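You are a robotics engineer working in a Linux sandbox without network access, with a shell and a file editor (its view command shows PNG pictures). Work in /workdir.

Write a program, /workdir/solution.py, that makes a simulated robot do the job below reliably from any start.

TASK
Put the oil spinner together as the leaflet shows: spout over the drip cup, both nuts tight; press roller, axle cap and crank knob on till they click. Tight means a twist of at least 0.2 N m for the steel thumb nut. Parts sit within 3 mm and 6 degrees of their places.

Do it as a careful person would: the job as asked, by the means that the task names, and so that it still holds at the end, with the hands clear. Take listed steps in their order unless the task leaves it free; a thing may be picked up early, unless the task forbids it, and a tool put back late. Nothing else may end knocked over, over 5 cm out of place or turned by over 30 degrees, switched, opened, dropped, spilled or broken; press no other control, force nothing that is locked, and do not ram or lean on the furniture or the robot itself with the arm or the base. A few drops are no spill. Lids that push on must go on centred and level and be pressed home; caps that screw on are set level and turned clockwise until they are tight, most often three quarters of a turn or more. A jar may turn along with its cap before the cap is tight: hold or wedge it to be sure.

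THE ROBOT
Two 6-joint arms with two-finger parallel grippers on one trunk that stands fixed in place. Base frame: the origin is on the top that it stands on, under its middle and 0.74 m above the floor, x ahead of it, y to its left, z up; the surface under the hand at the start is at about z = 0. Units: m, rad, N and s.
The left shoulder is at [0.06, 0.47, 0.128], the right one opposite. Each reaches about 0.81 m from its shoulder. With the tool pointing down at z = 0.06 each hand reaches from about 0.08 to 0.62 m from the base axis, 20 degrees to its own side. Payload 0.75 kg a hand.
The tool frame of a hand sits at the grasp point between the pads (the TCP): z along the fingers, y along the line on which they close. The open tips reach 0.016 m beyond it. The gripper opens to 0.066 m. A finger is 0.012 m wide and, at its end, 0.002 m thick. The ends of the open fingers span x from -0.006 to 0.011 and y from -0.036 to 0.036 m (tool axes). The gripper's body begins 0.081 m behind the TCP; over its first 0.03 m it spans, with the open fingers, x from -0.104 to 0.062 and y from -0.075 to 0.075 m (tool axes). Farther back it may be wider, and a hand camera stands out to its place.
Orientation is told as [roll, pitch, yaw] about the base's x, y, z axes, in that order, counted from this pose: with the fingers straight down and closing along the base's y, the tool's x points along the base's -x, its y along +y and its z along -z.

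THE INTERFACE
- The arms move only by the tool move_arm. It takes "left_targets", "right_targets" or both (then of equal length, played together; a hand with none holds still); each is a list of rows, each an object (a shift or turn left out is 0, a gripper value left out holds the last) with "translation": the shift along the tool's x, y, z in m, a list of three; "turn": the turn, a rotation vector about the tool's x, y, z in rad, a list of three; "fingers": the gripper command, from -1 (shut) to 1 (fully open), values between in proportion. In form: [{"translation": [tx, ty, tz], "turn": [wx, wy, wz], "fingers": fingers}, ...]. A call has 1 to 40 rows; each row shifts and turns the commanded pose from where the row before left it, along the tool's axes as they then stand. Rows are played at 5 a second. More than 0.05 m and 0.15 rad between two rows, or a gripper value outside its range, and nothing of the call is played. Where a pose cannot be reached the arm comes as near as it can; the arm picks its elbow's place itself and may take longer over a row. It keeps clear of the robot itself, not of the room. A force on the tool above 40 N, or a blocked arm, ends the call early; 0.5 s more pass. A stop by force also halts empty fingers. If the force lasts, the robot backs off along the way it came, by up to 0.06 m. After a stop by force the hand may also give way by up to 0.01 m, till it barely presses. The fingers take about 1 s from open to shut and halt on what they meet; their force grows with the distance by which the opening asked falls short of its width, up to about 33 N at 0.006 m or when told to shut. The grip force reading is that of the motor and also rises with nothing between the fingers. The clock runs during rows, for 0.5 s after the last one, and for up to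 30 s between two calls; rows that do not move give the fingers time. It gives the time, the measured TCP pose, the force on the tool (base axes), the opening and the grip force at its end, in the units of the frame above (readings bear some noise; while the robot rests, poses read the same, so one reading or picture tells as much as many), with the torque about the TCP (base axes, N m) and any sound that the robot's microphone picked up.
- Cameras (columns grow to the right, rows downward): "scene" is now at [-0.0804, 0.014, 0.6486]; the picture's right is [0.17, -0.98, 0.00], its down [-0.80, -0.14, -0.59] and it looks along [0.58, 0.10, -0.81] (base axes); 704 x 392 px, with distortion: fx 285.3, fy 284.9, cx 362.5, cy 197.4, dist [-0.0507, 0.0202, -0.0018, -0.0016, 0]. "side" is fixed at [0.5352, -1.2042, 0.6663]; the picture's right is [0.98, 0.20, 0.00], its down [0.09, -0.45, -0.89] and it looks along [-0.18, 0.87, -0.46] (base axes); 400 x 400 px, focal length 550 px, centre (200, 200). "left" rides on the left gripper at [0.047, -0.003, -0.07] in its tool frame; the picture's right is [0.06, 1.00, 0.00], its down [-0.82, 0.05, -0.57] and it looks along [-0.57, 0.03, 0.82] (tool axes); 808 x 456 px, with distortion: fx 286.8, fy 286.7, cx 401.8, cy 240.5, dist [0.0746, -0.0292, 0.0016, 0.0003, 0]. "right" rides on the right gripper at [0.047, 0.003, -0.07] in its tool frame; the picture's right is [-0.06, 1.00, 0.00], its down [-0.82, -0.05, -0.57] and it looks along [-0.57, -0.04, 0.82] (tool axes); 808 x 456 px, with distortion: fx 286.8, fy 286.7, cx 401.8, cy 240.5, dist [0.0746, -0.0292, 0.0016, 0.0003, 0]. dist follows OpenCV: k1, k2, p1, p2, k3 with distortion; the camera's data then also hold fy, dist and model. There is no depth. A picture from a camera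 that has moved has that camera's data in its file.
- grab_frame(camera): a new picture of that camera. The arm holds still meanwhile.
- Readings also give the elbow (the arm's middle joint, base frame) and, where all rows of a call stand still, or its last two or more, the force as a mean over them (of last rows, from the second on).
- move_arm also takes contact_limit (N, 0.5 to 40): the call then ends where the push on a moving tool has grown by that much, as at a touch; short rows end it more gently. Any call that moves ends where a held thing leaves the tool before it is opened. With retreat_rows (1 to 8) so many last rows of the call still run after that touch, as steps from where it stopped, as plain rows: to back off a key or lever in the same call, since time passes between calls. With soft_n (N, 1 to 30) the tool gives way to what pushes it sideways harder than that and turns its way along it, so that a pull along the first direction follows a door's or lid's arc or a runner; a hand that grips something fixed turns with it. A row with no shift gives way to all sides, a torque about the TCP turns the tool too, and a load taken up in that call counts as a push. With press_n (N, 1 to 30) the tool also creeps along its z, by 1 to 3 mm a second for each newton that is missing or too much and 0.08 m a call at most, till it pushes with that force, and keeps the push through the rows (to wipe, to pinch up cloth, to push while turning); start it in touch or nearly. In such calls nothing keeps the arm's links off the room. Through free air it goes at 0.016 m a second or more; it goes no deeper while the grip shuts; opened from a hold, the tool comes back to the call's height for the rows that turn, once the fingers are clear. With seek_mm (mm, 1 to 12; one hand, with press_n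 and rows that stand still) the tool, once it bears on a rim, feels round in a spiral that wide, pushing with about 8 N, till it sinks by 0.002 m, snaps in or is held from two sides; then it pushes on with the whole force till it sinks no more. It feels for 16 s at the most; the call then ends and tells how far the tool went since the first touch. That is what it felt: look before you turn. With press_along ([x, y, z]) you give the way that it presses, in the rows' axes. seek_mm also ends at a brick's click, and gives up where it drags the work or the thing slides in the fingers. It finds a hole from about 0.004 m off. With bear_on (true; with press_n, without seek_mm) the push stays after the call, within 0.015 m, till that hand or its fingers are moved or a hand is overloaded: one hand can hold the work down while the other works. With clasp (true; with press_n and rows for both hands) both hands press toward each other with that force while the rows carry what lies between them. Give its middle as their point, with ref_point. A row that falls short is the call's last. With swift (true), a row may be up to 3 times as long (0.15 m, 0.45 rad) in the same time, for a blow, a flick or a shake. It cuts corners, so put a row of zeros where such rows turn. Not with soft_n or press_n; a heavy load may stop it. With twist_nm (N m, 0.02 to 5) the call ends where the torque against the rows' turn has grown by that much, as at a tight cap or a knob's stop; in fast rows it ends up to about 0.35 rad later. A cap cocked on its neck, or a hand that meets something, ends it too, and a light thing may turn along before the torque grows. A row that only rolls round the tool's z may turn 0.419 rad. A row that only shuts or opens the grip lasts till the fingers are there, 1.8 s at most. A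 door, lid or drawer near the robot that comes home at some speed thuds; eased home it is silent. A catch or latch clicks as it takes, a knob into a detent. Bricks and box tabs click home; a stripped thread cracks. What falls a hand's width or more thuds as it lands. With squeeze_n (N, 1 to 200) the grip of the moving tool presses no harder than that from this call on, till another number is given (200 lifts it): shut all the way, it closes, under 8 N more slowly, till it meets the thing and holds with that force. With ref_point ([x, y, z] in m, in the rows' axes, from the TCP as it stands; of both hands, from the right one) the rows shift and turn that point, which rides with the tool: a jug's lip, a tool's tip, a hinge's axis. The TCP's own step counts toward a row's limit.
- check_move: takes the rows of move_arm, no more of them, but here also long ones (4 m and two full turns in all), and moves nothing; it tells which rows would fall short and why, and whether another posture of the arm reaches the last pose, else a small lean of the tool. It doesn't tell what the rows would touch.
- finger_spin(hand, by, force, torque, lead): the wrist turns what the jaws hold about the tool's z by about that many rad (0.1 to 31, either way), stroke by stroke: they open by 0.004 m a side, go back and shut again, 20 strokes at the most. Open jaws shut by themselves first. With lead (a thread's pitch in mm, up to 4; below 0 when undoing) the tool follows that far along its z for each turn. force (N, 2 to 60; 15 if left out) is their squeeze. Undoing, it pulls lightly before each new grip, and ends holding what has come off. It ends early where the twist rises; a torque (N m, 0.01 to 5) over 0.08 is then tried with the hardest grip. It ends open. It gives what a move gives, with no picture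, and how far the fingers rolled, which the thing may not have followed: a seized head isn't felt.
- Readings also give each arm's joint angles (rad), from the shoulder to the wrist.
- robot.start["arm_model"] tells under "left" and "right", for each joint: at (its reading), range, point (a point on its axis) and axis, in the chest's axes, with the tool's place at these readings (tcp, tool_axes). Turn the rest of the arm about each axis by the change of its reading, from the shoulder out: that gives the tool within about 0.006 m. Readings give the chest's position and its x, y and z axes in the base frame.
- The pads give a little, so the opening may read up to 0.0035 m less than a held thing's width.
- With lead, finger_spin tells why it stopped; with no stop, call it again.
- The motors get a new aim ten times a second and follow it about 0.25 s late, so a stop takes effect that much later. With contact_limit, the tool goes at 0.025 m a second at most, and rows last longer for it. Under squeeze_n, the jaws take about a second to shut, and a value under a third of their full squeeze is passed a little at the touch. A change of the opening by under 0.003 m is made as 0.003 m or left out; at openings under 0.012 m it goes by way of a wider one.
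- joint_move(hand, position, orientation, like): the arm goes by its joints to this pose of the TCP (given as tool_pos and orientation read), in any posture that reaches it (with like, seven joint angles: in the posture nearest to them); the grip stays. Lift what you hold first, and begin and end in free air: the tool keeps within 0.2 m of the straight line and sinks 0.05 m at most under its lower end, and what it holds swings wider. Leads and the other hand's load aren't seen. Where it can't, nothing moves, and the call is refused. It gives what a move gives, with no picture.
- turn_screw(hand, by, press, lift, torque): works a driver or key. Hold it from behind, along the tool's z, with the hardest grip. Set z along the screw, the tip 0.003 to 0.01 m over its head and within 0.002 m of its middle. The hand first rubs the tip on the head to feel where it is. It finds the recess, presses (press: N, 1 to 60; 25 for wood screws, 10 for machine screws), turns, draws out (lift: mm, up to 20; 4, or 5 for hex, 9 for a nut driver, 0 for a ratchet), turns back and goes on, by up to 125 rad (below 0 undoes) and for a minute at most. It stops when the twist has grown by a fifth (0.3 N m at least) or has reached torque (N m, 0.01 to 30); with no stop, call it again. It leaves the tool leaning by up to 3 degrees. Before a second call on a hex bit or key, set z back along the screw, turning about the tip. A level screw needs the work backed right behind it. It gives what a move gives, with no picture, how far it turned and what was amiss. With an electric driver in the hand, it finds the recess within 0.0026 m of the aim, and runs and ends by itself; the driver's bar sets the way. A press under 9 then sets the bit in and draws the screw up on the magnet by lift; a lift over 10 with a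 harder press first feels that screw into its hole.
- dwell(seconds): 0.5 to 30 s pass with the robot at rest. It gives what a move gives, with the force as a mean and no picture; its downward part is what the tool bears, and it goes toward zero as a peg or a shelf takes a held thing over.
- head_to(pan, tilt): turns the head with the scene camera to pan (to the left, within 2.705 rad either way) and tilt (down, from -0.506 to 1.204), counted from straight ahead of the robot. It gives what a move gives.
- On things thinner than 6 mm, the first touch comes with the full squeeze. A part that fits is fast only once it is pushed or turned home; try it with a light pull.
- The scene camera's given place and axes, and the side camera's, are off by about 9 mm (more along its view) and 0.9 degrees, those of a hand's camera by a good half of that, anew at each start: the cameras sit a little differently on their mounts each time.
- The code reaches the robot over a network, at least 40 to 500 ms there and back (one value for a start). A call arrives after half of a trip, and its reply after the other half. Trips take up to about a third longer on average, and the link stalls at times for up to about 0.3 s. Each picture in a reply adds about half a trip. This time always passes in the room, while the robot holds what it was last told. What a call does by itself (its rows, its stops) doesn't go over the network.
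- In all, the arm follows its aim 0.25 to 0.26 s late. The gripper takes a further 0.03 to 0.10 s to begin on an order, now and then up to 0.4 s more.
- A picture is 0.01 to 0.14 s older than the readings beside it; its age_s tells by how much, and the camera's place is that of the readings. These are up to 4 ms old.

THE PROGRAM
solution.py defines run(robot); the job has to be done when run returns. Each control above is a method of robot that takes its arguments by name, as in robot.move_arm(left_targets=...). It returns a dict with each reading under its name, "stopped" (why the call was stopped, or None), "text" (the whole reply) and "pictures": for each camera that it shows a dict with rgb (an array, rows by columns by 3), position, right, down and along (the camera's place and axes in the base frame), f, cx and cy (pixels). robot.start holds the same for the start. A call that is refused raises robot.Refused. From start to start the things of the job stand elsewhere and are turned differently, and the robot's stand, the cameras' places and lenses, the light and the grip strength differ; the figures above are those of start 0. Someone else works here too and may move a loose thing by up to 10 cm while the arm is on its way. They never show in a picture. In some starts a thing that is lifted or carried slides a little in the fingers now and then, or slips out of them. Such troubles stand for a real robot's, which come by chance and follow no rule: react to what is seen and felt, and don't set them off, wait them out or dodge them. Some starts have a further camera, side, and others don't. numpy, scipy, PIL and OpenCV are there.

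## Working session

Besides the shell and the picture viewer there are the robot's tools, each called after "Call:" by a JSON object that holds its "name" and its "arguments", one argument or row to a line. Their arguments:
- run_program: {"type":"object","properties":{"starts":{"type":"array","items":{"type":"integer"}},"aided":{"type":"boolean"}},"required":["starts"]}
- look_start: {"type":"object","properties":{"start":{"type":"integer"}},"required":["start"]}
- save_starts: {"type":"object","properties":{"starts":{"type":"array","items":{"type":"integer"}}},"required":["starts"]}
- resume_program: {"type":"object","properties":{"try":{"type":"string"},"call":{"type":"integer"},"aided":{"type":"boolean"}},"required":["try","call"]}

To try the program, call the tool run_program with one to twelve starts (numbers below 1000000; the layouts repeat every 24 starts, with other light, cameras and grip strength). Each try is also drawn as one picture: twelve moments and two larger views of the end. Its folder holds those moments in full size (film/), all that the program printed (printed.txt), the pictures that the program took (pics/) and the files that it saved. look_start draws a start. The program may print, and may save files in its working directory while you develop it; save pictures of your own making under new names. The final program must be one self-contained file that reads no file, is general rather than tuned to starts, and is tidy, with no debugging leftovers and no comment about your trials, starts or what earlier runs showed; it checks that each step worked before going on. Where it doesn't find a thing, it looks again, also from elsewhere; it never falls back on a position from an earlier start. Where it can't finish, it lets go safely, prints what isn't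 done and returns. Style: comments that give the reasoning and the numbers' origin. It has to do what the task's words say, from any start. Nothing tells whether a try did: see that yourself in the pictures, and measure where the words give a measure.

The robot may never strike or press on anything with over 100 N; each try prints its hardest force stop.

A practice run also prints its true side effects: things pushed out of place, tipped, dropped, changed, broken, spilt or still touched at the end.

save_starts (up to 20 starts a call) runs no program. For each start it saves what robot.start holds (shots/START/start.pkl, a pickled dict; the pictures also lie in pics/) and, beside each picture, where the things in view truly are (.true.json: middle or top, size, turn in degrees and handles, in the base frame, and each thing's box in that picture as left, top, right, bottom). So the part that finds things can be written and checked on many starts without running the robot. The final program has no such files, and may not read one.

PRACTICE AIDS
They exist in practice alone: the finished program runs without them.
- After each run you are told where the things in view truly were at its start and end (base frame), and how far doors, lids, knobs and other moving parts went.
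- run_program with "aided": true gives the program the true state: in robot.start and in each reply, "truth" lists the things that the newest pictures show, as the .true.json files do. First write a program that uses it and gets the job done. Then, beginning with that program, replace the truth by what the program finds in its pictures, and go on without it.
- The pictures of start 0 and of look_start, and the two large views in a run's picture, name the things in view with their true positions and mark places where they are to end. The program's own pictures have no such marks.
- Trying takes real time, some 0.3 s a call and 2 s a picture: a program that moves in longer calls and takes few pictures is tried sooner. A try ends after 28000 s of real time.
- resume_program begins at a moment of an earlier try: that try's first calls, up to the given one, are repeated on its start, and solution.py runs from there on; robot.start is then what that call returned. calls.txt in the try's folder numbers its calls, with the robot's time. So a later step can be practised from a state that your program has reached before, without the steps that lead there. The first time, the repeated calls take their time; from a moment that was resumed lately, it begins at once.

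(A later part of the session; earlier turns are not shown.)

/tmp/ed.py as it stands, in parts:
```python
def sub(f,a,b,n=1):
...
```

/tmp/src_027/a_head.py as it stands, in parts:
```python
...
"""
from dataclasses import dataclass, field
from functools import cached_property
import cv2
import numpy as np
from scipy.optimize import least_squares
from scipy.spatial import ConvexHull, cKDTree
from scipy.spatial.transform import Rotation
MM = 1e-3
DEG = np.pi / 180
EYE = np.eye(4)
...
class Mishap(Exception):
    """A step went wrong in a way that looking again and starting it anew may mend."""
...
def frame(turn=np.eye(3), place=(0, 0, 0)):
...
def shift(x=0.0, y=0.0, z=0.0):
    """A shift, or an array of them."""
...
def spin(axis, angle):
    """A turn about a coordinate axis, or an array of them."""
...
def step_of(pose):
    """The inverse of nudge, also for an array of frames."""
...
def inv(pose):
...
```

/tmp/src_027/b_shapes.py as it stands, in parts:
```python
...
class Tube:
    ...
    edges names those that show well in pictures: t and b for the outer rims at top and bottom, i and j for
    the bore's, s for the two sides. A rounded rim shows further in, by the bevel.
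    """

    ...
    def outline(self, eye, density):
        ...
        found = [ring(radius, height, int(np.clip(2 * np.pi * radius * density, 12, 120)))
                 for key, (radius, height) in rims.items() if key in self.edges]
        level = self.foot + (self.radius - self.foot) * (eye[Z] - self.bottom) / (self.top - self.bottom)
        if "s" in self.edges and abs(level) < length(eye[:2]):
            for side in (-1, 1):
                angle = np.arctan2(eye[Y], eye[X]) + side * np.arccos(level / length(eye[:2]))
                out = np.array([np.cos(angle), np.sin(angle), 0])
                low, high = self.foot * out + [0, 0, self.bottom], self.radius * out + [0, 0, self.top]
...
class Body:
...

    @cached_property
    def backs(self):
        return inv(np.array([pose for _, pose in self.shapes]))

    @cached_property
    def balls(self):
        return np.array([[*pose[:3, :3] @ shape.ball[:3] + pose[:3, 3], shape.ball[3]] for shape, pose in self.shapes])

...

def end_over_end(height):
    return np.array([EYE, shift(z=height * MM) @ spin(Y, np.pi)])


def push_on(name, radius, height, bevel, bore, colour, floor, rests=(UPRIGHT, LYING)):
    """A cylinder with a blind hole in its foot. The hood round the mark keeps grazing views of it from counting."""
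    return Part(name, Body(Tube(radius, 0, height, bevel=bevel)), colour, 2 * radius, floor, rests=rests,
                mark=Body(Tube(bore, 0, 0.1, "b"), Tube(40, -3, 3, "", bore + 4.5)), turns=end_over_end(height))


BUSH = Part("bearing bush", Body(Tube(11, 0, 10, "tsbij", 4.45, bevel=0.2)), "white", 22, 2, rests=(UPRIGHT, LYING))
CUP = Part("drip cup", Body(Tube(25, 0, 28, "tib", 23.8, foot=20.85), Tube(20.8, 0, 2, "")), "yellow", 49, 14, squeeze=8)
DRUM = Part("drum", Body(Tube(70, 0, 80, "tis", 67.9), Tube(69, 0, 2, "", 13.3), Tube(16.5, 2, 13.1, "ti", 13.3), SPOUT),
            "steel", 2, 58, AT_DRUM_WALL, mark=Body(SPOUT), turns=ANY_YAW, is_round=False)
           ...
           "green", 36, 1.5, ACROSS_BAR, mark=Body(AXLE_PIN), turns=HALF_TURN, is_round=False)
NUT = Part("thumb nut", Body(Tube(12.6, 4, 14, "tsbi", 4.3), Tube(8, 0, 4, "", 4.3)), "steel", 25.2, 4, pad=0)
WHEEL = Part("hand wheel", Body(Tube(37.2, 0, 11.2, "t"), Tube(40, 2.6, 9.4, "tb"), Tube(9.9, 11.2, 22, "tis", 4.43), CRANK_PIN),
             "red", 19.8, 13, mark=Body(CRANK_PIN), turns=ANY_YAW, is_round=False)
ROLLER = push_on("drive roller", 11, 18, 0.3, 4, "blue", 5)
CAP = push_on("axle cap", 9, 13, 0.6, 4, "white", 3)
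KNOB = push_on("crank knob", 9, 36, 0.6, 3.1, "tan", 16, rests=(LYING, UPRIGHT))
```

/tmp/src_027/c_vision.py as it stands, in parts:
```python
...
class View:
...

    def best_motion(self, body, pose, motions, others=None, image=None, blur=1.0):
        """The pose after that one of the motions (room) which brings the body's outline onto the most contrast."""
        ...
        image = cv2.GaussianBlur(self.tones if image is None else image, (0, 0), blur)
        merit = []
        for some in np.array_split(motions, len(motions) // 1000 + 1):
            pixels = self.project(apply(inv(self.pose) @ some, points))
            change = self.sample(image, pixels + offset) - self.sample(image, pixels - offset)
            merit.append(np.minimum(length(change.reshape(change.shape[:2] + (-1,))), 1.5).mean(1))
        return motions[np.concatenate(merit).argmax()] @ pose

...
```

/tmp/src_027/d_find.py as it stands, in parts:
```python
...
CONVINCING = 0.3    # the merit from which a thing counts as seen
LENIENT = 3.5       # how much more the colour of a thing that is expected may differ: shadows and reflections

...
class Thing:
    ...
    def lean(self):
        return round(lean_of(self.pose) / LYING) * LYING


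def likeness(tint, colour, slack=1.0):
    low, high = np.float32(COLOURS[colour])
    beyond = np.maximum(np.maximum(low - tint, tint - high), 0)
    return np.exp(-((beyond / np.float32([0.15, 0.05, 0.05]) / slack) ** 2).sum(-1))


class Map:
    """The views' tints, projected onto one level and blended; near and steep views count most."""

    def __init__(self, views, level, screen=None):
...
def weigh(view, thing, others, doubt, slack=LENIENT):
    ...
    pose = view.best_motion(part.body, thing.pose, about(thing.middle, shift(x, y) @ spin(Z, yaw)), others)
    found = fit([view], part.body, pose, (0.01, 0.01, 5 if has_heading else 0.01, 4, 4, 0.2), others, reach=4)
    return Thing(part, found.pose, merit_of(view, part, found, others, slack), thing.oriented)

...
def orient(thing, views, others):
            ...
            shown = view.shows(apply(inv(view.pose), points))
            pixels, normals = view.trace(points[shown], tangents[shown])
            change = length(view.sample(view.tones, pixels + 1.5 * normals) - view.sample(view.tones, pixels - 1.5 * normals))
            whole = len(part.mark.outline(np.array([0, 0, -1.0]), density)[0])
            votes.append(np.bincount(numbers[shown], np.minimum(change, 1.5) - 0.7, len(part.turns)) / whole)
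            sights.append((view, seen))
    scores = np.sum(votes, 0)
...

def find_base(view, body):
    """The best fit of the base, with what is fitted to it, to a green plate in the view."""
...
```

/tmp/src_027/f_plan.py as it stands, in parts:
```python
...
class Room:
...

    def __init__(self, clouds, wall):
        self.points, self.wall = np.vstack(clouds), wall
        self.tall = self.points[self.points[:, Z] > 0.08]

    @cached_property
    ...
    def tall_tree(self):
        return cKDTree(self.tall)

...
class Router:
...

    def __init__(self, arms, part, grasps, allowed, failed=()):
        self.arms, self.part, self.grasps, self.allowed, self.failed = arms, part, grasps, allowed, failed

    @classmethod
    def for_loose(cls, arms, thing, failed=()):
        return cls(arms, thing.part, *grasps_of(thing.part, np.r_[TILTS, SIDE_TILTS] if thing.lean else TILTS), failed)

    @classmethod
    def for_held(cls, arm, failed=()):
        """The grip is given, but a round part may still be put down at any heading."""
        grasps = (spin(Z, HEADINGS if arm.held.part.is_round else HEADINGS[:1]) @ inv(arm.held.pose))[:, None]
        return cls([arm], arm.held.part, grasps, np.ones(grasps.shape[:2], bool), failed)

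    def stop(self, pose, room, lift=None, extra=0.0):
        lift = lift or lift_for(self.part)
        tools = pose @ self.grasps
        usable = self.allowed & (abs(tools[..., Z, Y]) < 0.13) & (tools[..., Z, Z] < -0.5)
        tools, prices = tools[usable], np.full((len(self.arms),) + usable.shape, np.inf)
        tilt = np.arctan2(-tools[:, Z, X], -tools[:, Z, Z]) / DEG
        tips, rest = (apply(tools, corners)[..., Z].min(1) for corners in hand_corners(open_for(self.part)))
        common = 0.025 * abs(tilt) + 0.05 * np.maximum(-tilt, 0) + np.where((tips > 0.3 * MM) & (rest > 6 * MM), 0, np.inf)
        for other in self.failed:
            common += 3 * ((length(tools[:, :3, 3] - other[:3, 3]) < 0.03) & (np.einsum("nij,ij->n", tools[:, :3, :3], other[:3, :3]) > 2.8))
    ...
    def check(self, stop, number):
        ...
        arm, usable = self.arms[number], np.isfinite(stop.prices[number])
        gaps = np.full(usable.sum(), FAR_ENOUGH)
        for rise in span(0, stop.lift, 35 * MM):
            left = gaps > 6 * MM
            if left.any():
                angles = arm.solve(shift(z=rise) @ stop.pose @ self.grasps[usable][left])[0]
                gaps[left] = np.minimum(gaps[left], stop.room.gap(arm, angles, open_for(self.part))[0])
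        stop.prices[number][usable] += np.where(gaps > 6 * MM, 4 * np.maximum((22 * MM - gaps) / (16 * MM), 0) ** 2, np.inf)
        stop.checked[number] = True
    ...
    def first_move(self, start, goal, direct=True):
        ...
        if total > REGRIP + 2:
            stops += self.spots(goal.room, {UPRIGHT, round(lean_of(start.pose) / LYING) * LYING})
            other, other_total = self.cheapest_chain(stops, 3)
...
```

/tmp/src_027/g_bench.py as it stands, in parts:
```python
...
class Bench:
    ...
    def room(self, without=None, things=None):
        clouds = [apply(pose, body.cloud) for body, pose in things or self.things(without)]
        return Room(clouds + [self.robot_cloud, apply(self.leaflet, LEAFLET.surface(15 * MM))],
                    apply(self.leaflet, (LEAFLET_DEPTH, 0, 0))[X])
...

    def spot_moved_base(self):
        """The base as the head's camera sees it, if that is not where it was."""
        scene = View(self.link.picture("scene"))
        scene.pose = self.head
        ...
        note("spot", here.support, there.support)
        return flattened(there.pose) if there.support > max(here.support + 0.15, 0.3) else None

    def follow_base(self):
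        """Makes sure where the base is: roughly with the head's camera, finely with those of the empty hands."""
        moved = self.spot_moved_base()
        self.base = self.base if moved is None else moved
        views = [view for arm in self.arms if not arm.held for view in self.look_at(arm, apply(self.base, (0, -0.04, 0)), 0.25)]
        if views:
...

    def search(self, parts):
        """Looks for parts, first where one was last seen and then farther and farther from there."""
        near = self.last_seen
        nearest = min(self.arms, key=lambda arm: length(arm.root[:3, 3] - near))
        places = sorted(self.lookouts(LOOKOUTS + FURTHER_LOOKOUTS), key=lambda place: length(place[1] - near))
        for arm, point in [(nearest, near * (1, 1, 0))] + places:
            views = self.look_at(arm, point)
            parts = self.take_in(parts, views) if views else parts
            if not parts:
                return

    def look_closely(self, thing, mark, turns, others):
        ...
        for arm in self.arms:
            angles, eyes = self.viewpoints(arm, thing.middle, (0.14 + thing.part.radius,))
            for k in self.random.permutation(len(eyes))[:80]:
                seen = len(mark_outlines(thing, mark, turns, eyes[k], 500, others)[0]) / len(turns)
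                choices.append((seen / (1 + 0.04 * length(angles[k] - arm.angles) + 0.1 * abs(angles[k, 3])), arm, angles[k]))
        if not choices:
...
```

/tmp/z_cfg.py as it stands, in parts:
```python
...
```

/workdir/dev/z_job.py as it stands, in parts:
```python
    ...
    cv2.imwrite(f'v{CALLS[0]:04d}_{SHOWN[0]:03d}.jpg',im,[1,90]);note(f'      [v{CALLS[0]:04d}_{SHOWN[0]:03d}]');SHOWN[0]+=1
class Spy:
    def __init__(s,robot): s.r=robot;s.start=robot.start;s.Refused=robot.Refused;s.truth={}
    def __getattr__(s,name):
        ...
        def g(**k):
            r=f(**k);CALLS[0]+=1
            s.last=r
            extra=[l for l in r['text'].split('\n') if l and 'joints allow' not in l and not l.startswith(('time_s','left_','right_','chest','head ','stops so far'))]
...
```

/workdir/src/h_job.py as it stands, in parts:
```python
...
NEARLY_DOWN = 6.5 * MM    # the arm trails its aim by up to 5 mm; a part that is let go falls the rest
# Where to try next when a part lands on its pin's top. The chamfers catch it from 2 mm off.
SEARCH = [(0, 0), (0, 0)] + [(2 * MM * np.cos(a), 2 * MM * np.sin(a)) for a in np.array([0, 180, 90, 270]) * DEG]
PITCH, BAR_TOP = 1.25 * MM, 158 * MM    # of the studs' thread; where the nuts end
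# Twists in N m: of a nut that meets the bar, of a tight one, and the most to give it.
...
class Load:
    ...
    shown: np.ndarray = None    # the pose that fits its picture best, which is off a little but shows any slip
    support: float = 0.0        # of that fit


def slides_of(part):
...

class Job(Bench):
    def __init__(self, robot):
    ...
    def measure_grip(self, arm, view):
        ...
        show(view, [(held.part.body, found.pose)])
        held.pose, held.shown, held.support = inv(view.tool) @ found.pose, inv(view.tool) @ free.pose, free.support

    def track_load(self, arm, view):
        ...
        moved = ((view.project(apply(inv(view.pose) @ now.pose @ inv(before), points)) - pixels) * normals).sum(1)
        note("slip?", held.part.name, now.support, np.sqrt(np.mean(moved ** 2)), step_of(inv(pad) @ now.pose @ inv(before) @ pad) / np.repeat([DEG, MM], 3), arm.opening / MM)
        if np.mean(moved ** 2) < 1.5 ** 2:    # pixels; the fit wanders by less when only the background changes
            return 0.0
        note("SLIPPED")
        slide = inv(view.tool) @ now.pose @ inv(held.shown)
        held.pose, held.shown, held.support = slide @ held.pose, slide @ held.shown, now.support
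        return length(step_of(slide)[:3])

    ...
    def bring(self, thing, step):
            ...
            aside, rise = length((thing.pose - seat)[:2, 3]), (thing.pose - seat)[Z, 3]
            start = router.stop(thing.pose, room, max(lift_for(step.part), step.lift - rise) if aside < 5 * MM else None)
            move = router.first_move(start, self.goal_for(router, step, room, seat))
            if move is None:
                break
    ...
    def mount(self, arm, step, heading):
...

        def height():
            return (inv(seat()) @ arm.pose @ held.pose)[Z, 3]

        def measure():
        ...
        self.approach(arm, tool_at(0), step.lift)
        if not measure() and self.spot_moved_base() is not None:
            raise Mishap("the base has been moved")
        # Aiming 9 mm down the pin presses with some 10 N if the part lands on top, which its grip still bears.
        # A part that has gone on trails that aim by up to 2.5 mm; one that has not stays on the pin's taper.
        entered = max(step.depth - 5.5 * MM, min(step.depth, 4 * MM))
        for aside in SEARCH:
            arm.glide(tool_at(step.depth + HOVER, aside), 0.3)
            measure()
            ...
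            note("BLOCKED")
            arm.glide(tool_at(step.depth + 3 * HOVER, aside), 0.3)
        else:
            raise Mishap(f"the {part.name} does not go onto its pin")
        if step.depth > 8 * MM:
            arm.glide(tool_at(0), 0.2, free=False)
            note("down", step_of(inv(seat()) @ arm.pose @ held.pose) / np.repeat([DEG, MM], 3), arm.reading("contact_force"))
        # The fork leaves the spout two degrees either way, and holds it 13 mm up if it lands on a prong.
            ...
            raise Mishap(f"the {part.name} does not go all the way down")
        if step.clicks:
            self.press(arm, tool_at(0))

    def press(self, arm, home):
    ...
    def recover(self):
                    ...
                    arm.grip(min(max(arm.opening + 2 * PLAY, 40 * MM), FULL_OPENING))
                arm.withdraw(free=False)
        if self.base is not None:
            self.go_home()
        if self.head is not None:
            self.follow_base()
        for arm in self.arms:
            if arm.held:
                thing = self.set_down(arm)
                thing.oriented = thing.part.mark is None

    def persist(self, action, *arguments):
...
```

View /tmp/m.jpg

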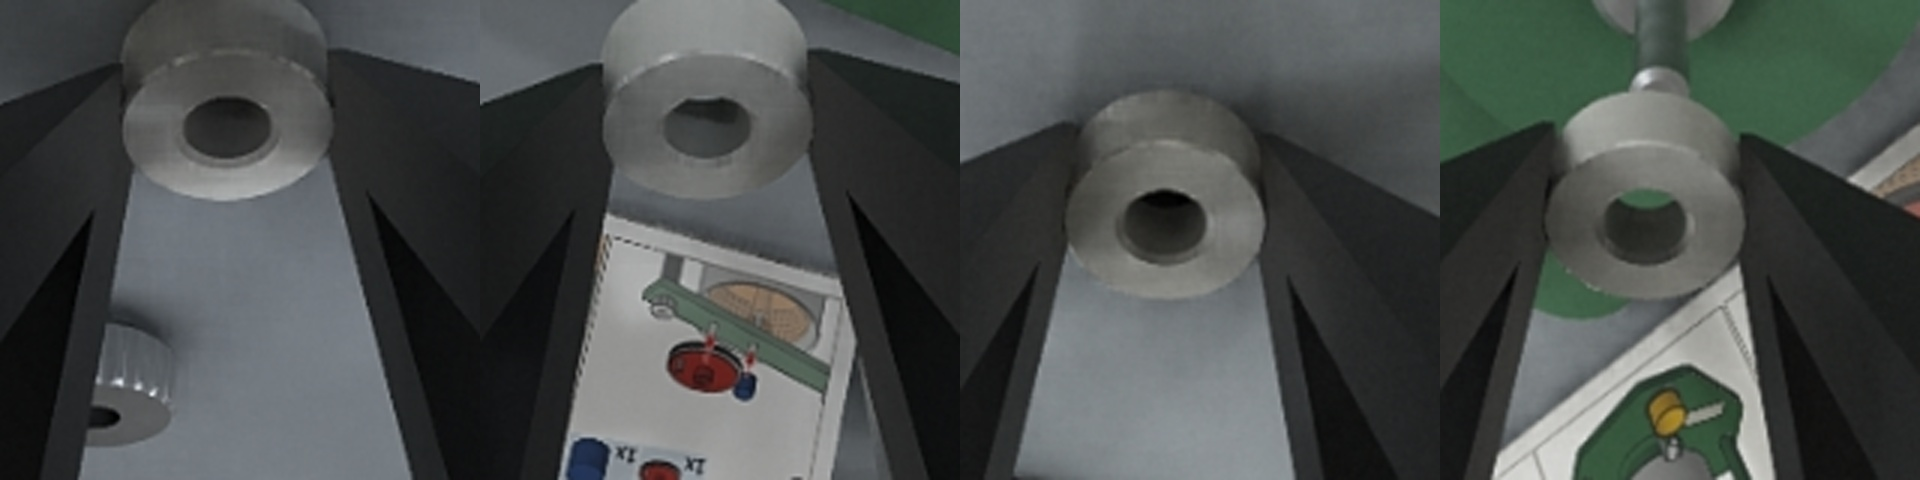

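```bash
cd /workdir; cat /tmp/ed.py; cat > /tmp/e1.py <<'E'
import sys;sys.path.insert(0,'/tmp')
from ed import sub
# ---- shapes: silhouette-only rims
sub('src/b_shapes.py','''    the bore's, s for the two sides. A rounded rim shows further in, by the bevel.
''','''    the bore's, s for the two sides; with o, the rims show only where they bound the outline. A rounded rim
    shows further in, by the bevel.
''')
sub('src/b_shapes.py','''                 for key, (radius, height) in rims.items() if key in self.edges]
''','''                 for key, (radius, height) in rims.items() if key in self.edges]
        if "o" in self.edges:
            between_faces = [(((eye - points) * points)[:, :2].sum(1) > 0)
                             & ((eye[Z] - points[:, Z]) * (points[:, Z] - self.ball[Z]) > 0) for points, _ in found]
            found = [(points[~inner], tangents[~inner]) for (points, tangents), inner in zip(found, between_faces)]
''')
sub('src/b_shapes.py','''def push_on(name, radius, height, bevel, bore, colour, floor, rests=(UPRIGHT, LYING)):
    """A cylinder with a blind hole in its foot. The hood round the mark keeps grazing views of it from counting."""
    return Part(name, Body(Tube(radius, 0, height, bevel=bevel)), colour, 2 * radius, floor, rests=rests,
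                mark=Body(Tube(bore, 0, 0.1, "b"), Tube(40, -3, 3, "", bore + 4.5)), turns=end_over_end(height))
''','''def push_on(name, tube, bore, colour, floor, rests=(UPRIGHT, LYING)):
    """A cylinder with a blind hole in its foot. The hood round the mark keeps grazing views of it from counting."""
    return Part(name, Body(tube), colour, 2 * tube.radius / MM, floor, rests=rests,
                mark=Body(Tube(bore, 0, 0.1, "b"), Tube(40, -3, 3, "", bore + 4.5)),
                turns=np.array([EYE, shift(z=tube.top) @ spin(Y, UPTURNED)]))
''')
sub('src/b_shapes.py','''def end_over_end(height):
    return np.array([EYE, shift(z=height * MM) @ spin(Y, np.pi)])


''','')
sub('src/b_shapes.py','''ROLLER = push_on("drive roller", 11, 18, 0.3, 4, "blue", 5)
CAP = push_on("axle cap", 9, 13, 0.6, 4, "white", 3)
KNOB = push_on("crank knob", 9, 36, 0.6, 3.1, "tan", 16, rests=(LYING, UPRIGHT))''','''ROLLER = push_on("drive roller", Tube(11, 0, 18, bevel=0.3), 4, "blue", 5)
CAP = push_on("axle cap", Tube(9, 0, 13, "tsbo", bevel=0.6), 4, "white", 3)
KNOB = push_on("crank knob", Tube(9, 0, 36, "tsbo", bevel=0.6), 3.1, "tan", 16, rests=(LYING, UPRIGHT))''')
sub('src/b_shapes.py','''Tube(20.8, 0, 2, "")), "yellow", 49, 14, squeeze=8)''','''Tube(20.8, 0, 2, "")), "yellow", 49, 14,
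           rests=(UPRIGHT, LYING), squeeze=8)''')
sub('src/b_shapes.py','''Tube(8, 0, 4, "", 4.3)), "steel", 25.2, 4, pad=0)''','''Tube(8, 0, 4, "bj", 4.3)), "steel", 25.2, 4,
           rests=(UPRIGHT, LYING), pad=0)''')
sub('src/b_shapes.py','''    @cached_property
    def face(self):''','''    @cached_property
    def centre(self):
        """Roughly its centre of mass."""
        return np.array([0, 0, self.body.cloud[:, Z].mean()])

    @cached_property
    def face(self):''')
sub('src/a_head.py','from dataclasses import dataclass, field','from dataclasses import dataclass')
sub('src/a_head.py','import numpy as np\n','import numpy as np\nfrom numpy.lib.stride_tricks import sliding_window_view\n')

# ---- vision
sub('src/c_vision.py','''    def best_motion(self''','''    def contrast(self, image, pixels, offsets):
        """How much the image differs between the two sides of each pixel; 1.5 is a clear edge."""
        change = self.sample(image, pixels + offsets) - self.sample(image, pixels - offsets)
        return np.minimum(length(change.reshape(pixels.shape[:-1] + (image[0, 0].size,))), 1.5)

    def best_motion(self''')
sub('src/c_vision.py','''        merit = []
        for some in np.array_split(motions, len(motions) // 1000 + 1):
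            pixels = self.project(apply(inv(self.pose) @ some, points))
            change = self.sample(image, pixels + offset) - self.sample(image, pixels - offset)
            merit.append(np.minimum(length(change.reshape(change.shape[:2] + (-1,))), 1.5).mean(1))
''','''        merit = [self.contrast(image, self.project(apply(inv(self.pose) @ some, points)), offset).mean(1)
                 for some in np.array_split(motions, len(motions) // 1000 + 1)]
''')
sub('src/d_find.py','''            pixels, normals = view.trace(points[shown], tangents[shown])
            change = length(view.sample(view.tones, pixels + 1.5 * normals) - view.sample(view.tones, pixels - 1.5 * normals))
            whole = len(part.mark.outline(np.array([0, 0, -1.0]), density)[0])
            votes.append(np.bincount(numbers[shown], np.minimum(change, 1.5) - 0.7, len(part.turns)) / whole)
''','''            pixels, normals = view.trace(points[shown], tangents[shown])
            contrast = view.contrast(view.tones, pixels, 1.5 * normals)
            whole = len(part.mark.outline(np.array([0, 0, -1.0]), density)[0])
            votes.append(np.bincount(numbers[shown], contrast - 0.7, len(part.turns)) / whole)
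''')
sub('src/d_find.py','''        return round(lean_of(self.pose) / LYING) * LYING

''','''        return round(lean_of(self.pose) / LYING) * LYING

    @property
    def askew(self):
        """Whether it leans on something, so that its lean is only roughly known."""
        return abs(lean_of(self.pose) - self.lean) > 1.5 * DEG

    @property
    def bottom(self):
        return apply(self.pose, self.part.body.cloud)[:, Z].min()

''')
sub('src/d_find.py','''    found = fit([view], part.body, pose, (0.01, 0.01, 5 if has_heading else 0.01, 4, 4, 0.2), others, reach=4)
''','''    spread = (2, 2, 2, 4, 4, 1.5) if thing.askew else (0.01, 0.01, 5 if has_heading else 0.01, 4, 4, 0.2)
    found = fit([view], part.body, pose, spread, others, reach=4)
''')
sub('src/d_find.py','''def find_base(view, body):''','''def rests_near(part, known, near):
    """The ways in which a fallen part could rest on the known bodies: turns about its centre, and places for each.

    At each place and turn it is lowered till it touches; it would stay where no slight turn lets it sink further.
    """
    cell, step = (3 * MM, 15 * DEG) if part.radius < 20 * MM else (6 * MM, 11.25 * DEG)
    count, margin = int(FALL_RANGE / cell), int(length(part.body.cloud - part.centre).max() / cell) + 1
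    points = np.vstack([apply(pose, body.surface(0.7 * cell)) for body, pose in known])
    cells = np.round((points - near)[:, :2] / cell).astype(int)
    inside = (abs(cells) <= count + margin).all(1)
    ground = np.zeros((2 * (count + margin) + 1,) * 2, np.float32)
    np.maximum.at(ground, tuple(cells[inside].T + count + margin), points[inside, Z])
    shifted = sliding_window_view(ground, (2 * count + 1,) * 2)
    x, y = grid(*[np.arange(-count, count + 1) * cell] * 2)
    # Upside down, the other parts look the same or cannot be taken.
    leans = np.array([spin(Z, way) @ spin(Y, lean) @ spin(Z, -way)
                      for lean in span(0, UPTURNED if part in (CUP, NUT) else LYING, step)
                      for way in np.linspace(0, 2 * np.pi, int(2 * np.pi * np.sin(lean) / step) + 1, endpoint=False)])
    alike = leans[:, :3, Z] @ leans[:, :3, Z].T > np.cos(1.5 * step)
    for yaw in np.arange(0, 180, 7.5 if part is BAR else 180) * DEG:
        turns, heights = leans @ spin(Z, yaw) @ shift(*-part.centre), []
        for cloud in apply(turns, part.body.cloud).astype(np.float32):
            under = shifted[tuple(np.round(cloud[:, :2] / cell).astype(int).T + margin)]
            heights.append((under - cloud[:, Z, None, None]).max(0).ravel())
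        heights = np.array(heights)
        for turn, height, neighbours in zip(turns, heights, alike):
            stays = height < heights[neighbours].min(0) + 0.3 * MM
            if stays.any():
                yield turn, np.c_[near[X] + x, near[Y] + y, height][stays]


def find_fallen(part, views, known, near):
    """The part, in whatever pose it has come to rest near a point, or None.

    Contrast along its outline and colour within it rate all the rests roughly; the best are fitted to the views.
    """
    others, rated, blur = Body().joined(known), [], 1.2 if part.radius < 20 * MM else 2.5
    images = [(cv2.GaussianBlur(view.tones, (0, 0), blur), likeness(view.tint, part.colour, 2)) for view in views]
    for turn, places in rests_near(part, known, near):
        middle, scores = shift(*places.mean(0)), []
        for view, (tones, colour) in zip(views, images):
            eye = apply(inv(middle @ turn), view.pose[:3, 3])
            points, tangents = part.body.outline(eye, view.density(middle))
            points, tangents = (values[::len(points) // 40 + 1] for values in (points, tangents))
            normals = view.trace(apply(middle @ turn, points), tangents @ turn[:3, :3].T)[1]
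            face = part.face[::len(part.face) // 40 + 1]
            face = face[~part.body.hides(eye, face)]
            outline, inside = (view.project(apply(inv(view.pose) @ shift(*places.T) @ turn, some)) for some in (points, face))
            scores.append(view.contrast(tones, outline, 1.5 * blur * normals).mean(1)
                          * view.sample(colour, inside).sum(1) / (len(face) + 1))
        scores = np.sort(scores, 0)[-3:].mean(0)    # it may be hidden in the others
        rated += [(scores[k], shift(*places[k]) @ turn) for k in np.argsort(-scores)[:8]]
    tried, found = [], []
    for score, pose in sorted(rated, key=lambda rest: -rest[0]):
        cloud = apply(pose, part.face)
        if len(tried) < 24 and all(tree.query(cloud)[0].max() > 3 * blur * MM for tree in tried):
            tried.append(cKDTree(cloud))
            level = abs(np.sin(2 * lean_of(pose))) < 1e-6
            # A level rest is the likelier one, and its lean and height are known better than pictures tell.
            for spread, bonus in [((8, 8, 8, 5, 5, 5), 0)] + level * [((0.01, 0.01, 8 * (part is BAR or abs(pose[Z, Z]) < 0.5) + 0.01, 5, 5, 0.3), 0.08)]:
                fitted = fit(views, part.body, pose, spread, others, reach=9, pivot=shift(*apply(pose, part.centre))).pose
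                merits = sorted(merit_of(view, part, fit([view], part.body, fitted, (0.3, 0.3, 0.3, 1, 1, 1), others, reach=3), others, 2)
                                for view in views)
                found.append(Thing(part, fitted, np.mean(merits[-3:]) + bonus, part.mark is None))
                note("      rest", score, found[-1].merit, found[-1].middle / MM, lean_of(fitted) / DEG, bonus)
    best = max(found, key=lambda thing: thing.merit)
    return best if best.merit > CONVINCING + 0.1 else None


def find_base(view, body):''')
sub('src/d_find.py','''LENIENT = 3.5 ''','''FALL_RANGE = 0.13   # how far from under the hand a fallen part is looked for in every pose
LENIENT = 3.5 ''')

# ---- planning
sub('src/f_plan.py','''    def __init__(self, clouds, wall):
        self.points, self.wall = np.vstack(clouds), wall
        self.tall = self.points[self.points[:, Z] > 0.08]
''','''    def __init__(self, points, wall, floor=0.0):
        self.points, self.wall, self.floor = points, wall, floor

    def above(self, floor):
        """The room for a hand that takes something from that level as it would from the table."""
        return Room(self.points[self.points[:, Z] > floor + 2 * MM], self.wall, floor)
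''')
sub('src/f_plan.py','return cKDTree(self.tall)','return cKDTree(self.points[self.points[:, Z] > 0.08])')
sub('src/g_bench.py','''        return Room(clouds + [self.robot_cloud, apply(self.leaflet, LEAFLET.surface(15 * MM))],''','''        return Room(np.vstack(clouds + [self.robot_cloud, apply(self.leaflet, LEAFLET.surface(15 * MM))]),''')
sub('src/f_plan.py','''    def __init__(self, arms, part, grasps, allowed, failed=()):
        self.arms, self.part, self.grasps, self.allowed, self.failed = arms, part, grasps, allowed, failed

    @classmethod
    def for_loose(cls, arms, thing, failed=()):
        return cls(arms, thing.part, *grasps_of(thing.part, np.r_[TILTS, SIDE_TILTS] if thing.lean else TILTS), failed)

    @classmethod
    def for_held(cls, arm, failed=()):
        """The grip is given, but a round part may still be put down at any heading."""
        grasps = (spin(Z, HEADINGS if arm.held.part.is_round else HEADINGS[:1]) @ inv(arm.held.pose))[:, None]
        return cls([arm], arm.held.part, grasps, np.ones(grasps.shape[:2], bool), failed)

    def stop(self, pose, room, lift=None, extra=0.0):
        lift = lift or lift_for(self.part)
        tools = pose @ self.grasps
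        usable = self.allowed & (abs(tools[..., Z, Y]) < 0.13) & (tools[..., Z, Z] < -0.5)
        tools, prices = tools[usable], np.full((len(self.arms),) + usable.shape, np.inf)
        tilt = np.arctan2(-tools[:, Z, X], -tools[:, Z, Z]) / DEG
        tips, rest = (apply(tools, corners)[..., Z].min(1) for corners in hand_corners(open_for(self.part)))
        common = 0.025 * abs(tilt) + 0.05 * np.maximum(-tilt, 0) + np.where((tips > 0.3 * MM) & (rest > 6 * MM), 0, np.inf)
''','''    def __init__(self, arms, part, grasps, allowed, failed, slack=0.0):
        self.arms, self.part, self.grasps, self.allowed, self.failed = arms, part, grasps, allowed, failed
        self.slack = slack    # how much nearer to things than planned a hand may be once it holds the part

    @classmethod
    def for_loose(cls, arms, thing, failed):
        return cls(arms, thing.part, *grasps_of(thing.part, np.r_[TILTS, SIDE_TILTS] if thing.lean else TILTS), failed)

    @classmethod
    def for_held(cls, arm, failed):
        """The grip is given, but a round part may still be put down at any heading."""
        grasps = (spin(Z, HEADINGS if arm.held.part.is_round else HEADINGS[:1]) @ inv(arm.held.pose))[:, None]
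        return cls([arm], arm.held.part, grasps, np.ones(grasps.shape[:2], bool), failed, 3 * MM)

    def stop(self, pose, room, lift=None, extra=0.0):
        lift = lift or lift_for(self.part)
        tools = pose @ self.grasps
        usable = self.allowed & (abs(tools[..., Z, Y]) < 0.5) & (tools[..., Z, Z] < -0.5 + 30 * self.slack)
        tools, prices = tools[usable], np.full((len(self.arms),) + usable.shape, np.inf)
        tilt, roll = np.arctan2(-tools[:, Z, X], -tools[:, Z, Z]) / DEG, np.arcsin(tools[:, Z, Y]) / DEG
        tips, rest = (apply(tools, corners)[..., Z].min(1) - room.floor + self.slack
                      for corners in hand_corners(open_for(self.part)))
        common = (0.025 * abs(tilt) + 0.05 * np.maximum(-tilt, 0) + 0.3 * np.maximum(abs(roll) - 7, 0)
                  + np.where((tips > 0.3 * MM) & (rest > 6 * MM), 0, np.inf))
''')
sub('src/f_plan.py','''        gaps = np.full(usable.sum(), FAR_ENOUGH)
        for rise in span(0, stop.lift, 35 * MM):
            left = gaps > 6 * MM
''','''        gaps, least = np.full(usable.sum(), FAR_ENOUGH), 6 * MM - self.slack
        for rise in span(0, stop.lift, 35 * MM):
            left = gaps > least
''')
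sub('src/f_plan.py','np.where(gaps > 6 * MM, 4 *','np.where(gaps > least, 4 *')
sub('src/f_plan.py','''            stops += self.spots(goal.room, {UPRIGHT, round(lean_of(start.pose) / LYING) * LYING})''','''            stops += self.spots(goal.room, self.part.rests if lean_of(start.pose) > LYING / 2 else [UPRIGHT])''')

# ---- bench
sub('src/g_bench.py','''    def search(self, parts):
        """Looks for parts, first where one was last seen and then farther and farther from there."""
        near = self.last_seen
''','''    def look_round(self, point):
        """Views of a point from five unlike sides, with the hands above anything that may lie on the spinner."""
        places = [(arm, angles, unit(eye - point)) for arm in self.arms
                  for angles, eye in zip(*self.viewpoints(arm, point, (0.28, 0.36), 0.23))]
        if not places:
            return []
        sides = np.array([side for _, _, side in places]) + self.random.normal(0, 0.05, (len(places), 3))
        chosen = [sides[:, Z].argmax()]
        while len(chosen) < 5:
            chosen.append((length(sides[:, None] - sides[chosen]).min(1) * sides[:, Z]).argmax())
        views = []
        for arm, angles, _ in sorted((places[k] for k in chosen), key=lambda place: (place[0].side, place[1][5])):
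            self.travel(arm, angles, FULL_OPENING)
            views.append(arm.look())
        return views

    def search(self, parts):
        """Looks for parts, first where one was last seen and then farther and farther from there."""
        near, parts = self.last_seen, list(parts)
        views = self.look_round(np.r_[near[:2], 0.05]) if self.tumbled else []
        dump("hunt", views, parts, near, self.things(), self.leaflet)
        for part in list(parts) if views else []:
            thing = find_fallen(part, views, self.things(), near)
            if thing:
                note("fallen", part.name, thing.merit, thing.middle, lean_of(thing.pose) / DEG, thing.askew)
                self.loose.append(thing)
                parts.remove(part)
''')
sub('src/g_bench.py','''            views = self.look_at(arm, point)
            parts = self.take_in(parts, views) if views else parts
            if not parts:
                return
''','''            views = self.look_at(arm, point) if parts else []
            parts = self.take_in(parts, views) if views else parts
        self.tumbled |= bool(parts)
''')
sub('src/g_bench.py','''            angles, eyes = self.viewpoints(arm, thing.middle, (0.14 + thing.part.radius,))
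            for k in self.random.permutation(len(eyes))[:80]:
                seen = len(mark_outlines(thing, mark, turns, eyes[k], 500, others)[0]) / len(turns)
''','''            angles, eyes = self.viewpoints(arm, thing.middle, np.array([0.14, 0.18, 0.23]) + thing.part.radius)
            for k in self.random.permutation(len(eyes))[:160]:
                seen = len(mark_outlines(thing, mark, turns, eyes[k], 500, others)[0]) / length(eyes[k] - thing.middle)
''')

# ---- job
sub('src/h_job.py','''# Where to try next when a part lands on its pin's top. The chamfers catch it from 2 mm off.
SEARCH = [(0, 0), (0, 0)] + [(2 * MM * np.cos(a), 2 * MM * np.sin(a)) for a in np.array([0, 180, 90, 270]) * DEG]
''','')
sub('src/h_job.py','''    support: float = 0.0        # of that fit
''','''    support: float = 0.0        # of that fit
    view: View = None           # that picture
''')
sub('src/h_job.py','''class Job(Bench):''','''def likeliest_aim(misses):
    """Where to try a part next, given the places (x, y, height over the pin) where it has landed on its pin.

    It goes on from within about 1.2 mm. From within 3 mm it sinks onto the pin's taper, the deeper the nearer.
    """
    steps = span(-6, 6, 0.25) * MM
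    places = np.column_stack(grid(steps, steps))
    apart = length(places[:, None] - misses[:, :2])
    tops = misses[:, Z] + 1.2 * np.clip(3 * MM - apart, 0, 2 * MM)
    stray = len(misses) * tops.var(1) / (0.7 * MM) ** 2 + (tops.mean(1) / (1.5 * MM)) ** 2
    odds = ((1 - 0.8 * np.exp(-(apart / (1.2 * MM)) ** 4)).prod(1) * (1 + stray / 5) ** -3
            / (1 + (length(places) / (2.5 * MM)) ** 2) ** 2)
    return places[cv2.GaussianBlur(odds.reshape(len(steps), -1), (0, 0), 3).argmax()]


class Job(Bench):''')
sub('src/h_job.py','''        held.pose, held.shown, held.support = inv(view.tool) @ found.pose, inv(view.tool) @ free.pose, free.support
''','''        held.pose, held.shown = inv(view.tool) @ found.pose, inv(view.tool) @ free.pose
        held.support, held.view = free.support, view
''')
sub('src/h_job.py','''        note("slip?", held.part.name, now.support, np.sqrt(np.mean(moved ** 2)), step_of(inv(pad) @ now.pose @ inv(before) @ pad) / np.repeat([DEG, MM], 3), arm.opening / MM)
        if np.mean(moved ** 2) < 1.5 ** 2:    # pixels; the fit wanders by less when only the background changes
            return 0.0
        note("SLIPPED")
        slide = inv(view.tool) @ now.pose @ inv(held.shown)
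        held.pose, held.shown, held.support = slide @ held.pose, slide @ held.shown, now.support
''','''        # The fit also wanders as light and background change. So the edges that it says have moved are asked.
        gaps, strengths = held.view.edges_near(pixels, normals, 2)
        telling = (abs(moved) > 1.5) & (strengths > 0.3)
        stayed, went = (view.has_edge(pixels + (gaps + way)[:, None] * normals, normals)[telling].sum() for way in (0, moved))
        note("slip?", held.part.name, now.support, np.sqrt(np.mean(moved ** 2)), step_of(inv(pad) @ now.pose @ inv(before) @ pad) / np.repeat([DEG, MM], 3), arm.opening / MM, "votes", len(points), telling.sum(), stayed, went)
        if went < 1.5 * stayed + 0.05 * len(points):
            return 0.0
        note("SLIPPED")
        slide = inv(view.tool) @ now.pose @ inv(held.shown)
        held.pose, held.shown, held.support, held.view = slide @ held.pose, slide @ held.shown, now.support, view
''')
sub('src/c_vision.py','''    def contrast(self''','''    def has_edge(self, pixels, normals):
        gaps, strengths = self.edges_near(pixels, normals, 2)
        return (abs(gaps) < 0.9) & (strengths > 0)

    def contrast(self''')
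sub('src/h_job.py','''            start = router.stop(thing.pose, room, max(lift_for(step.part), step.lift - rise) if aside < 5 * MM else None)
            move = router.first_move(start, self.goal_for(router, step, room, seat))
''','''            lift = max(lift_for(step.part), step.lift - rise) if aside < 5 * MM else None
            start = router.stop(thing.pose, room.above(thing.bottom), lift)
            move = router.first_move(start, self.goal_for(router, step, room, seat), direct=not thing.askew)
''')
sub('src/h_job.py','''        if not measure() and self.spot_moved_base() is not None:
            raise Mishap("the base has been moved")
''','''        if not measure() and self.spot_base():
            raise Mishap("the base has been moved")
''')
sub('src/h_job.py','''        for aside in SEARCH:
            arm.glide''','''        aside, misses = (0, 0), []
        for _ in range(10):
            arm.glide''')
sub('src/h_job.py','''            arm.glide(tool_at(step.depth + 3 * HOVER, aside), 0.3)
        else:''','''            misses.append(place() - (0, 0, step.depth))
            arm.glide(tool_at(step.depth + 3 * HOVER, aside), 0.3)
            aside = likeliest_aim(np.array(misses))
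        else:''')
sub('src/h_job.py','''        def height():
            return (inv(seat()) @ arm.pose @ held.pose)[Z, 3]
''','''        def place():
            return (inv(seat()) @ arm.pose @ held.pose)[:3, 3]

        def height():
            return place()[Z]
''')
sub('src/h_job.py','''        if step.clicks:
            self.press(arm, tool_at(0))
''','''        home = tool_at(0, aside)
        if step.host is BAR:    # the bar has play, and the pin has just told where it is, to about a millimetre
            bar = next(thing for thing in self.fitted if thing.part is BAR)
            bar.pose = shift(*0.5 * apply(spin(Z, heading), place())[:2]) @ bar.pose
        if step.clicks:
            self.press(arm, home)
''')
sub('src/h_job.py','''            arm.glide(tool_at(0), 0.2, free=False)
            note("down"''','''            arm.glide(tool_at(0, aside), 0.2, free=False)
            note("down"''')
sub('src/g_bench.py','''    def spot_moved_base(self):
        """The base as the head's camera sees it, if that is not where it was."""
''','''    def spot_base(self):
        """Follows the base with the head's camera if it is far from where it was; gives whether it is."""
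''')
sub('src/g_bench.py','''        return flattened(there.pose) if there.support > max(here.support + 0.15, 0.3) else None
''','''        moved = there.support > max(here.support + 0.15, 0.3)
        self.base = flattened(there.pose) if moved else self.base
        return moved
''')
sub('src/g_bench.py','''        moved = self.spot_moved_base()
        self.base = self.base if moved is None else moved
        views = [view for arm in self.arms if not arm.held for view''','''        self.spot_base()
        views = [view for arm in self.arms for view''')
sub('src/h_job.py','''                arm.withdraw(free=False)
        if self.base is not None:
            self.go_home()
        if self.head is not None:
            self.follow_base()
        for arm in self.arms:
            if arm.held:
                thing = self.set_down(arm)
                thing.oriented = thing.part.mark is None
''','''                arm.withdraw(free=False)
            if arm.held:
                thing = self.set_down(arm)
                thing.oriented = thing.part.mark is None
        if self.base is not None:
            self.go_home()
        if self.head is not None:
            self.follow_base()
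''')
E
python /tmp/e1.py && cat >> dev/z_note.py <<'E'
def dump(*a): pass
E
grep -n "dump" dev/*.py | head
```

```text
def sub(f,a,b,n=1):
    f='/workdir/'+f
    s=open(f).read();assert s.count(a)>=1,(f,a);open(f,'w').write(s.replace(a,b) if n==0 else s.replace(a,b,n))
dev/ba0.py:39:pickle.dump(out,open('/tmp/T0.pkl','wb'))
dev/ba1.py:26:pickle.dump(out,open('/tmp/obs.pkl','wb'))
dev/base1.py:16:def save(robot): pickle.dump((robot.start,LOG),open('log.pkl','wb'))
dev/fing.py:12:    pickle.dump((res,mount,B),open(run+'/cal.pkl','wb'))
dev/fing.py:13:pickle.dump(H,open('/tmp/H.pkl','wb'))
dev/fitbase.py:18:pickle.dump((par,dict(zip(T0,Ts))),open('/tmp/T1.pkl','wb'))
dev/track.py:59:        pickle.dump((res,mount,B),open(run+'/cal.pkl','wb'))
dev/z_job.py:41:    P(open(f'state{k:02d}.pkl','wb')).dump(dict(k=k,calls=CALLS[0],job=b));note('==== step',k,'call',CALLS[0],'time',b.link.reply['time_s'],'cpu',time.process_time())
dev/z_kp.py:15:    pickle.dump(out,open('kp.pkl','wb'))
dev/z_note.py:25:def dump(*a): pass
```

```bash
cd /workdir; cat > /tmp/e2.py <<'E'
import sys;sys.path.insert(0,'/tmp')
from ed import sub
sub('src/f_plan.py','< -0.5 + 30 * self.slack)','< -0.45)')
sub('dev/z_note.py','def dump(*a): pass\n','')
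sub('dev/z_job.py','''class Spy:
''','''_init=View.__init__
def _keep(s,picture,opening=None): _init(s,picture,opening);s.picture=picture
View.__init__=_keep
def dump(tag,views,*rest):
    if not views: return
    light=[(v.picture,v.opening,v.pose,v.mount,v.tool) for v in views]
    rest=[[([p for p in NAMES.values() if p.body is b]+[None])[0:1]+[q] for b,q in r] if isinstance(r,list) and r and isinstance(r[0],tuple) else r for r in rest]
    P(open(f'{tag}{CALLS[0]:04d}.pkl','wb')).dump((light,rest,JOB[0].link.robot.truth,JOB[0].base));note('dumped',tag,CALLS[0])
    for t in JOB[0].link.robot.truth.values():
        if NAMES.get(t['name']) is WATCH[0]: note('   TRUE',t['name'],np.array(t['centre'])/MM,'tilt',t['tilt'],t['foot_top_z'])
DICE=np.random.default_rng(int(time.time()));DROPPED=set()
class Spy:
''')
sub('dev/z_job.py','''            r=f(**k);CALLS[0]+=1
''','''            b=JOB[0];arm=b and name=='move_arm' and next((a for a in b.arms if a.held and a.side+'_targets' in k),None)
            if arm and not arm.errand and len(k[arm.side+'_targets'])>9 and arm.held.part.name in DROPS and len(b.fitted) not in DROPPED:
                rows=k[arm.side+'_targets'];n=int(len(rows)*DICE.uniform(*DROPAT));DROPPED.add(len(b.fitted))
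                rows=rows[:n+3];rows[n]=dict(rows[n],fingers=min(1,(arm.opening+0.016)/0.033-1))
                f(**{arm.side+'_targets':rows});r=f(**{arm.side+'_targets':[{'fingers':-1}]});CALLS[0]+=2
                arm.aim=frame(Rotation.from_euler("xyz",r[arm.side+"_orientation"]).as_matrix(),r[arm.side+"_tool_pos"])@DOWNWARD
                r=s.r.joint_move(hand=arm.side,position=list(r[arm.side+"_tool_pos"]),orientation=list(r[arm.side+"_orientation"]));CALLS[0]+=1
                b.link.reply=r;note('   >> DROPPED',arm.held.part.name,n,arm.pose[:3,3]/MM,(inv(b.base)@arm.pose)[:3,3]/MM)
                return dict(r,stopped='dropped on purpose')
            r=f(**k);CALLS[0]+=1
            for i,t in enumerate(r.get('truth',[]) if name=='grab_frame' else []): s.truth[t['name'],sum(u['name']==t['name'] for u in r['truth'][:i])]=t
''')
E
python /tmp/e2.py; cat > dev/mk.sh <<'E'
#!/bin/bash
# mk.sh LAST [statefile] ; env DROPS="lid,drum" DROPAT="0.3,0.95"
cd /workdir; echo "LAST=$1;RESUME='$2';DROPS='$DROPS'.split(',');DROPAT=(${DROPAT:-0.3,0.95})" > /tmp/z_cfg.py; python build.py dev/z_note.py /tmp/z_cfg.py dev/z_job.py && python -c "import solution"
E
dev/mk.sh 14; cat > /tmp/t3.py <<'E'
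exec(open('/workdir/dev/off.py').read())
import time
S.note=lambda *a:print(*[f'{x:.2f}' if isinstance(x,float) else x for x in a])
job=state('027_start10',4);p=pics('027_start10')
job.loose=[t for t in job.loose if t.part is not LID]
tgt=np.array([0.406,0.074,0.14])
vs=[]
for k in p:
    if 197<k<250 and 'scene' not in p[k]:
        v=view_of(job,p[k],0.066)
        if v.shows(apply(inv(v.pose),[tgt]))[0]: vs.append(v);print(k,v.pose[:3,3],length(v.pose[:3,3]-tgt))
vs=sorted(vs,key=lambda v:length(v.pose[:3,3]-tgt))[:5]
t0=time.time();th=find_fallen(LID,vs,job.things(),np.array([0.39,0.05,0.2]));print(time.time()-t0,th and (th.middle,lean_of(th.pose)/DEG,th.merit))
if th: cv2.imwrite('/tmp/m.jpg',np.vstack([np.hstack([draw(v,[(LID.body,th.pose,job.assembly().joined([]) and Body().joined(job.things()))],1) for v in vs[i:i+2]]) for i in (0,2)]))
E
python /tmp/t3.py | tail -50
```

```text
201 [0.31 0.12 0.29] 0.18239450104719862
206 [ 0.4  -0.13  0.27] 0.23727639292065306Traceback (most recent call last):
  File "/tmp/t3.py", line 13, in <module>
    t0=time.time();th=find_fallen(LID,vs,job.things(),np.array([0.39,0.05,0.2]));print(time.time()-t0,th and (th.middle,lean_of(th.pose)/DEG,th.merit))
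                      ~~~~~~~~~~~^^^^^^^^^^^^^^^^^^^^^^^^^^^^^^^^^^^^^^^^^^^^^^^
  File "/workdir/solution.py", line 818, in find_fallen
    for spread, bonus in [((8, 8, 8, 5, 5, 5), 0)] + level * [((0.01, 0.01, 8 * (part is BAR or abs(pose[Z, Z]) < 0.5) + 0.01, 5, 5, 0.3), 0.08)]:
                                                     ~~~~~~^~~~~~~~~~~~~~~~~~~~~~~~~~~~~~~~~~~~~~~~~~~~~~~~~~~~~~~~~~~~~~~~~~~~~~~~~~~~~~~~~~~~~~
TypeError: can't multiply sequence by non-int of type 'numpy.bool'
```

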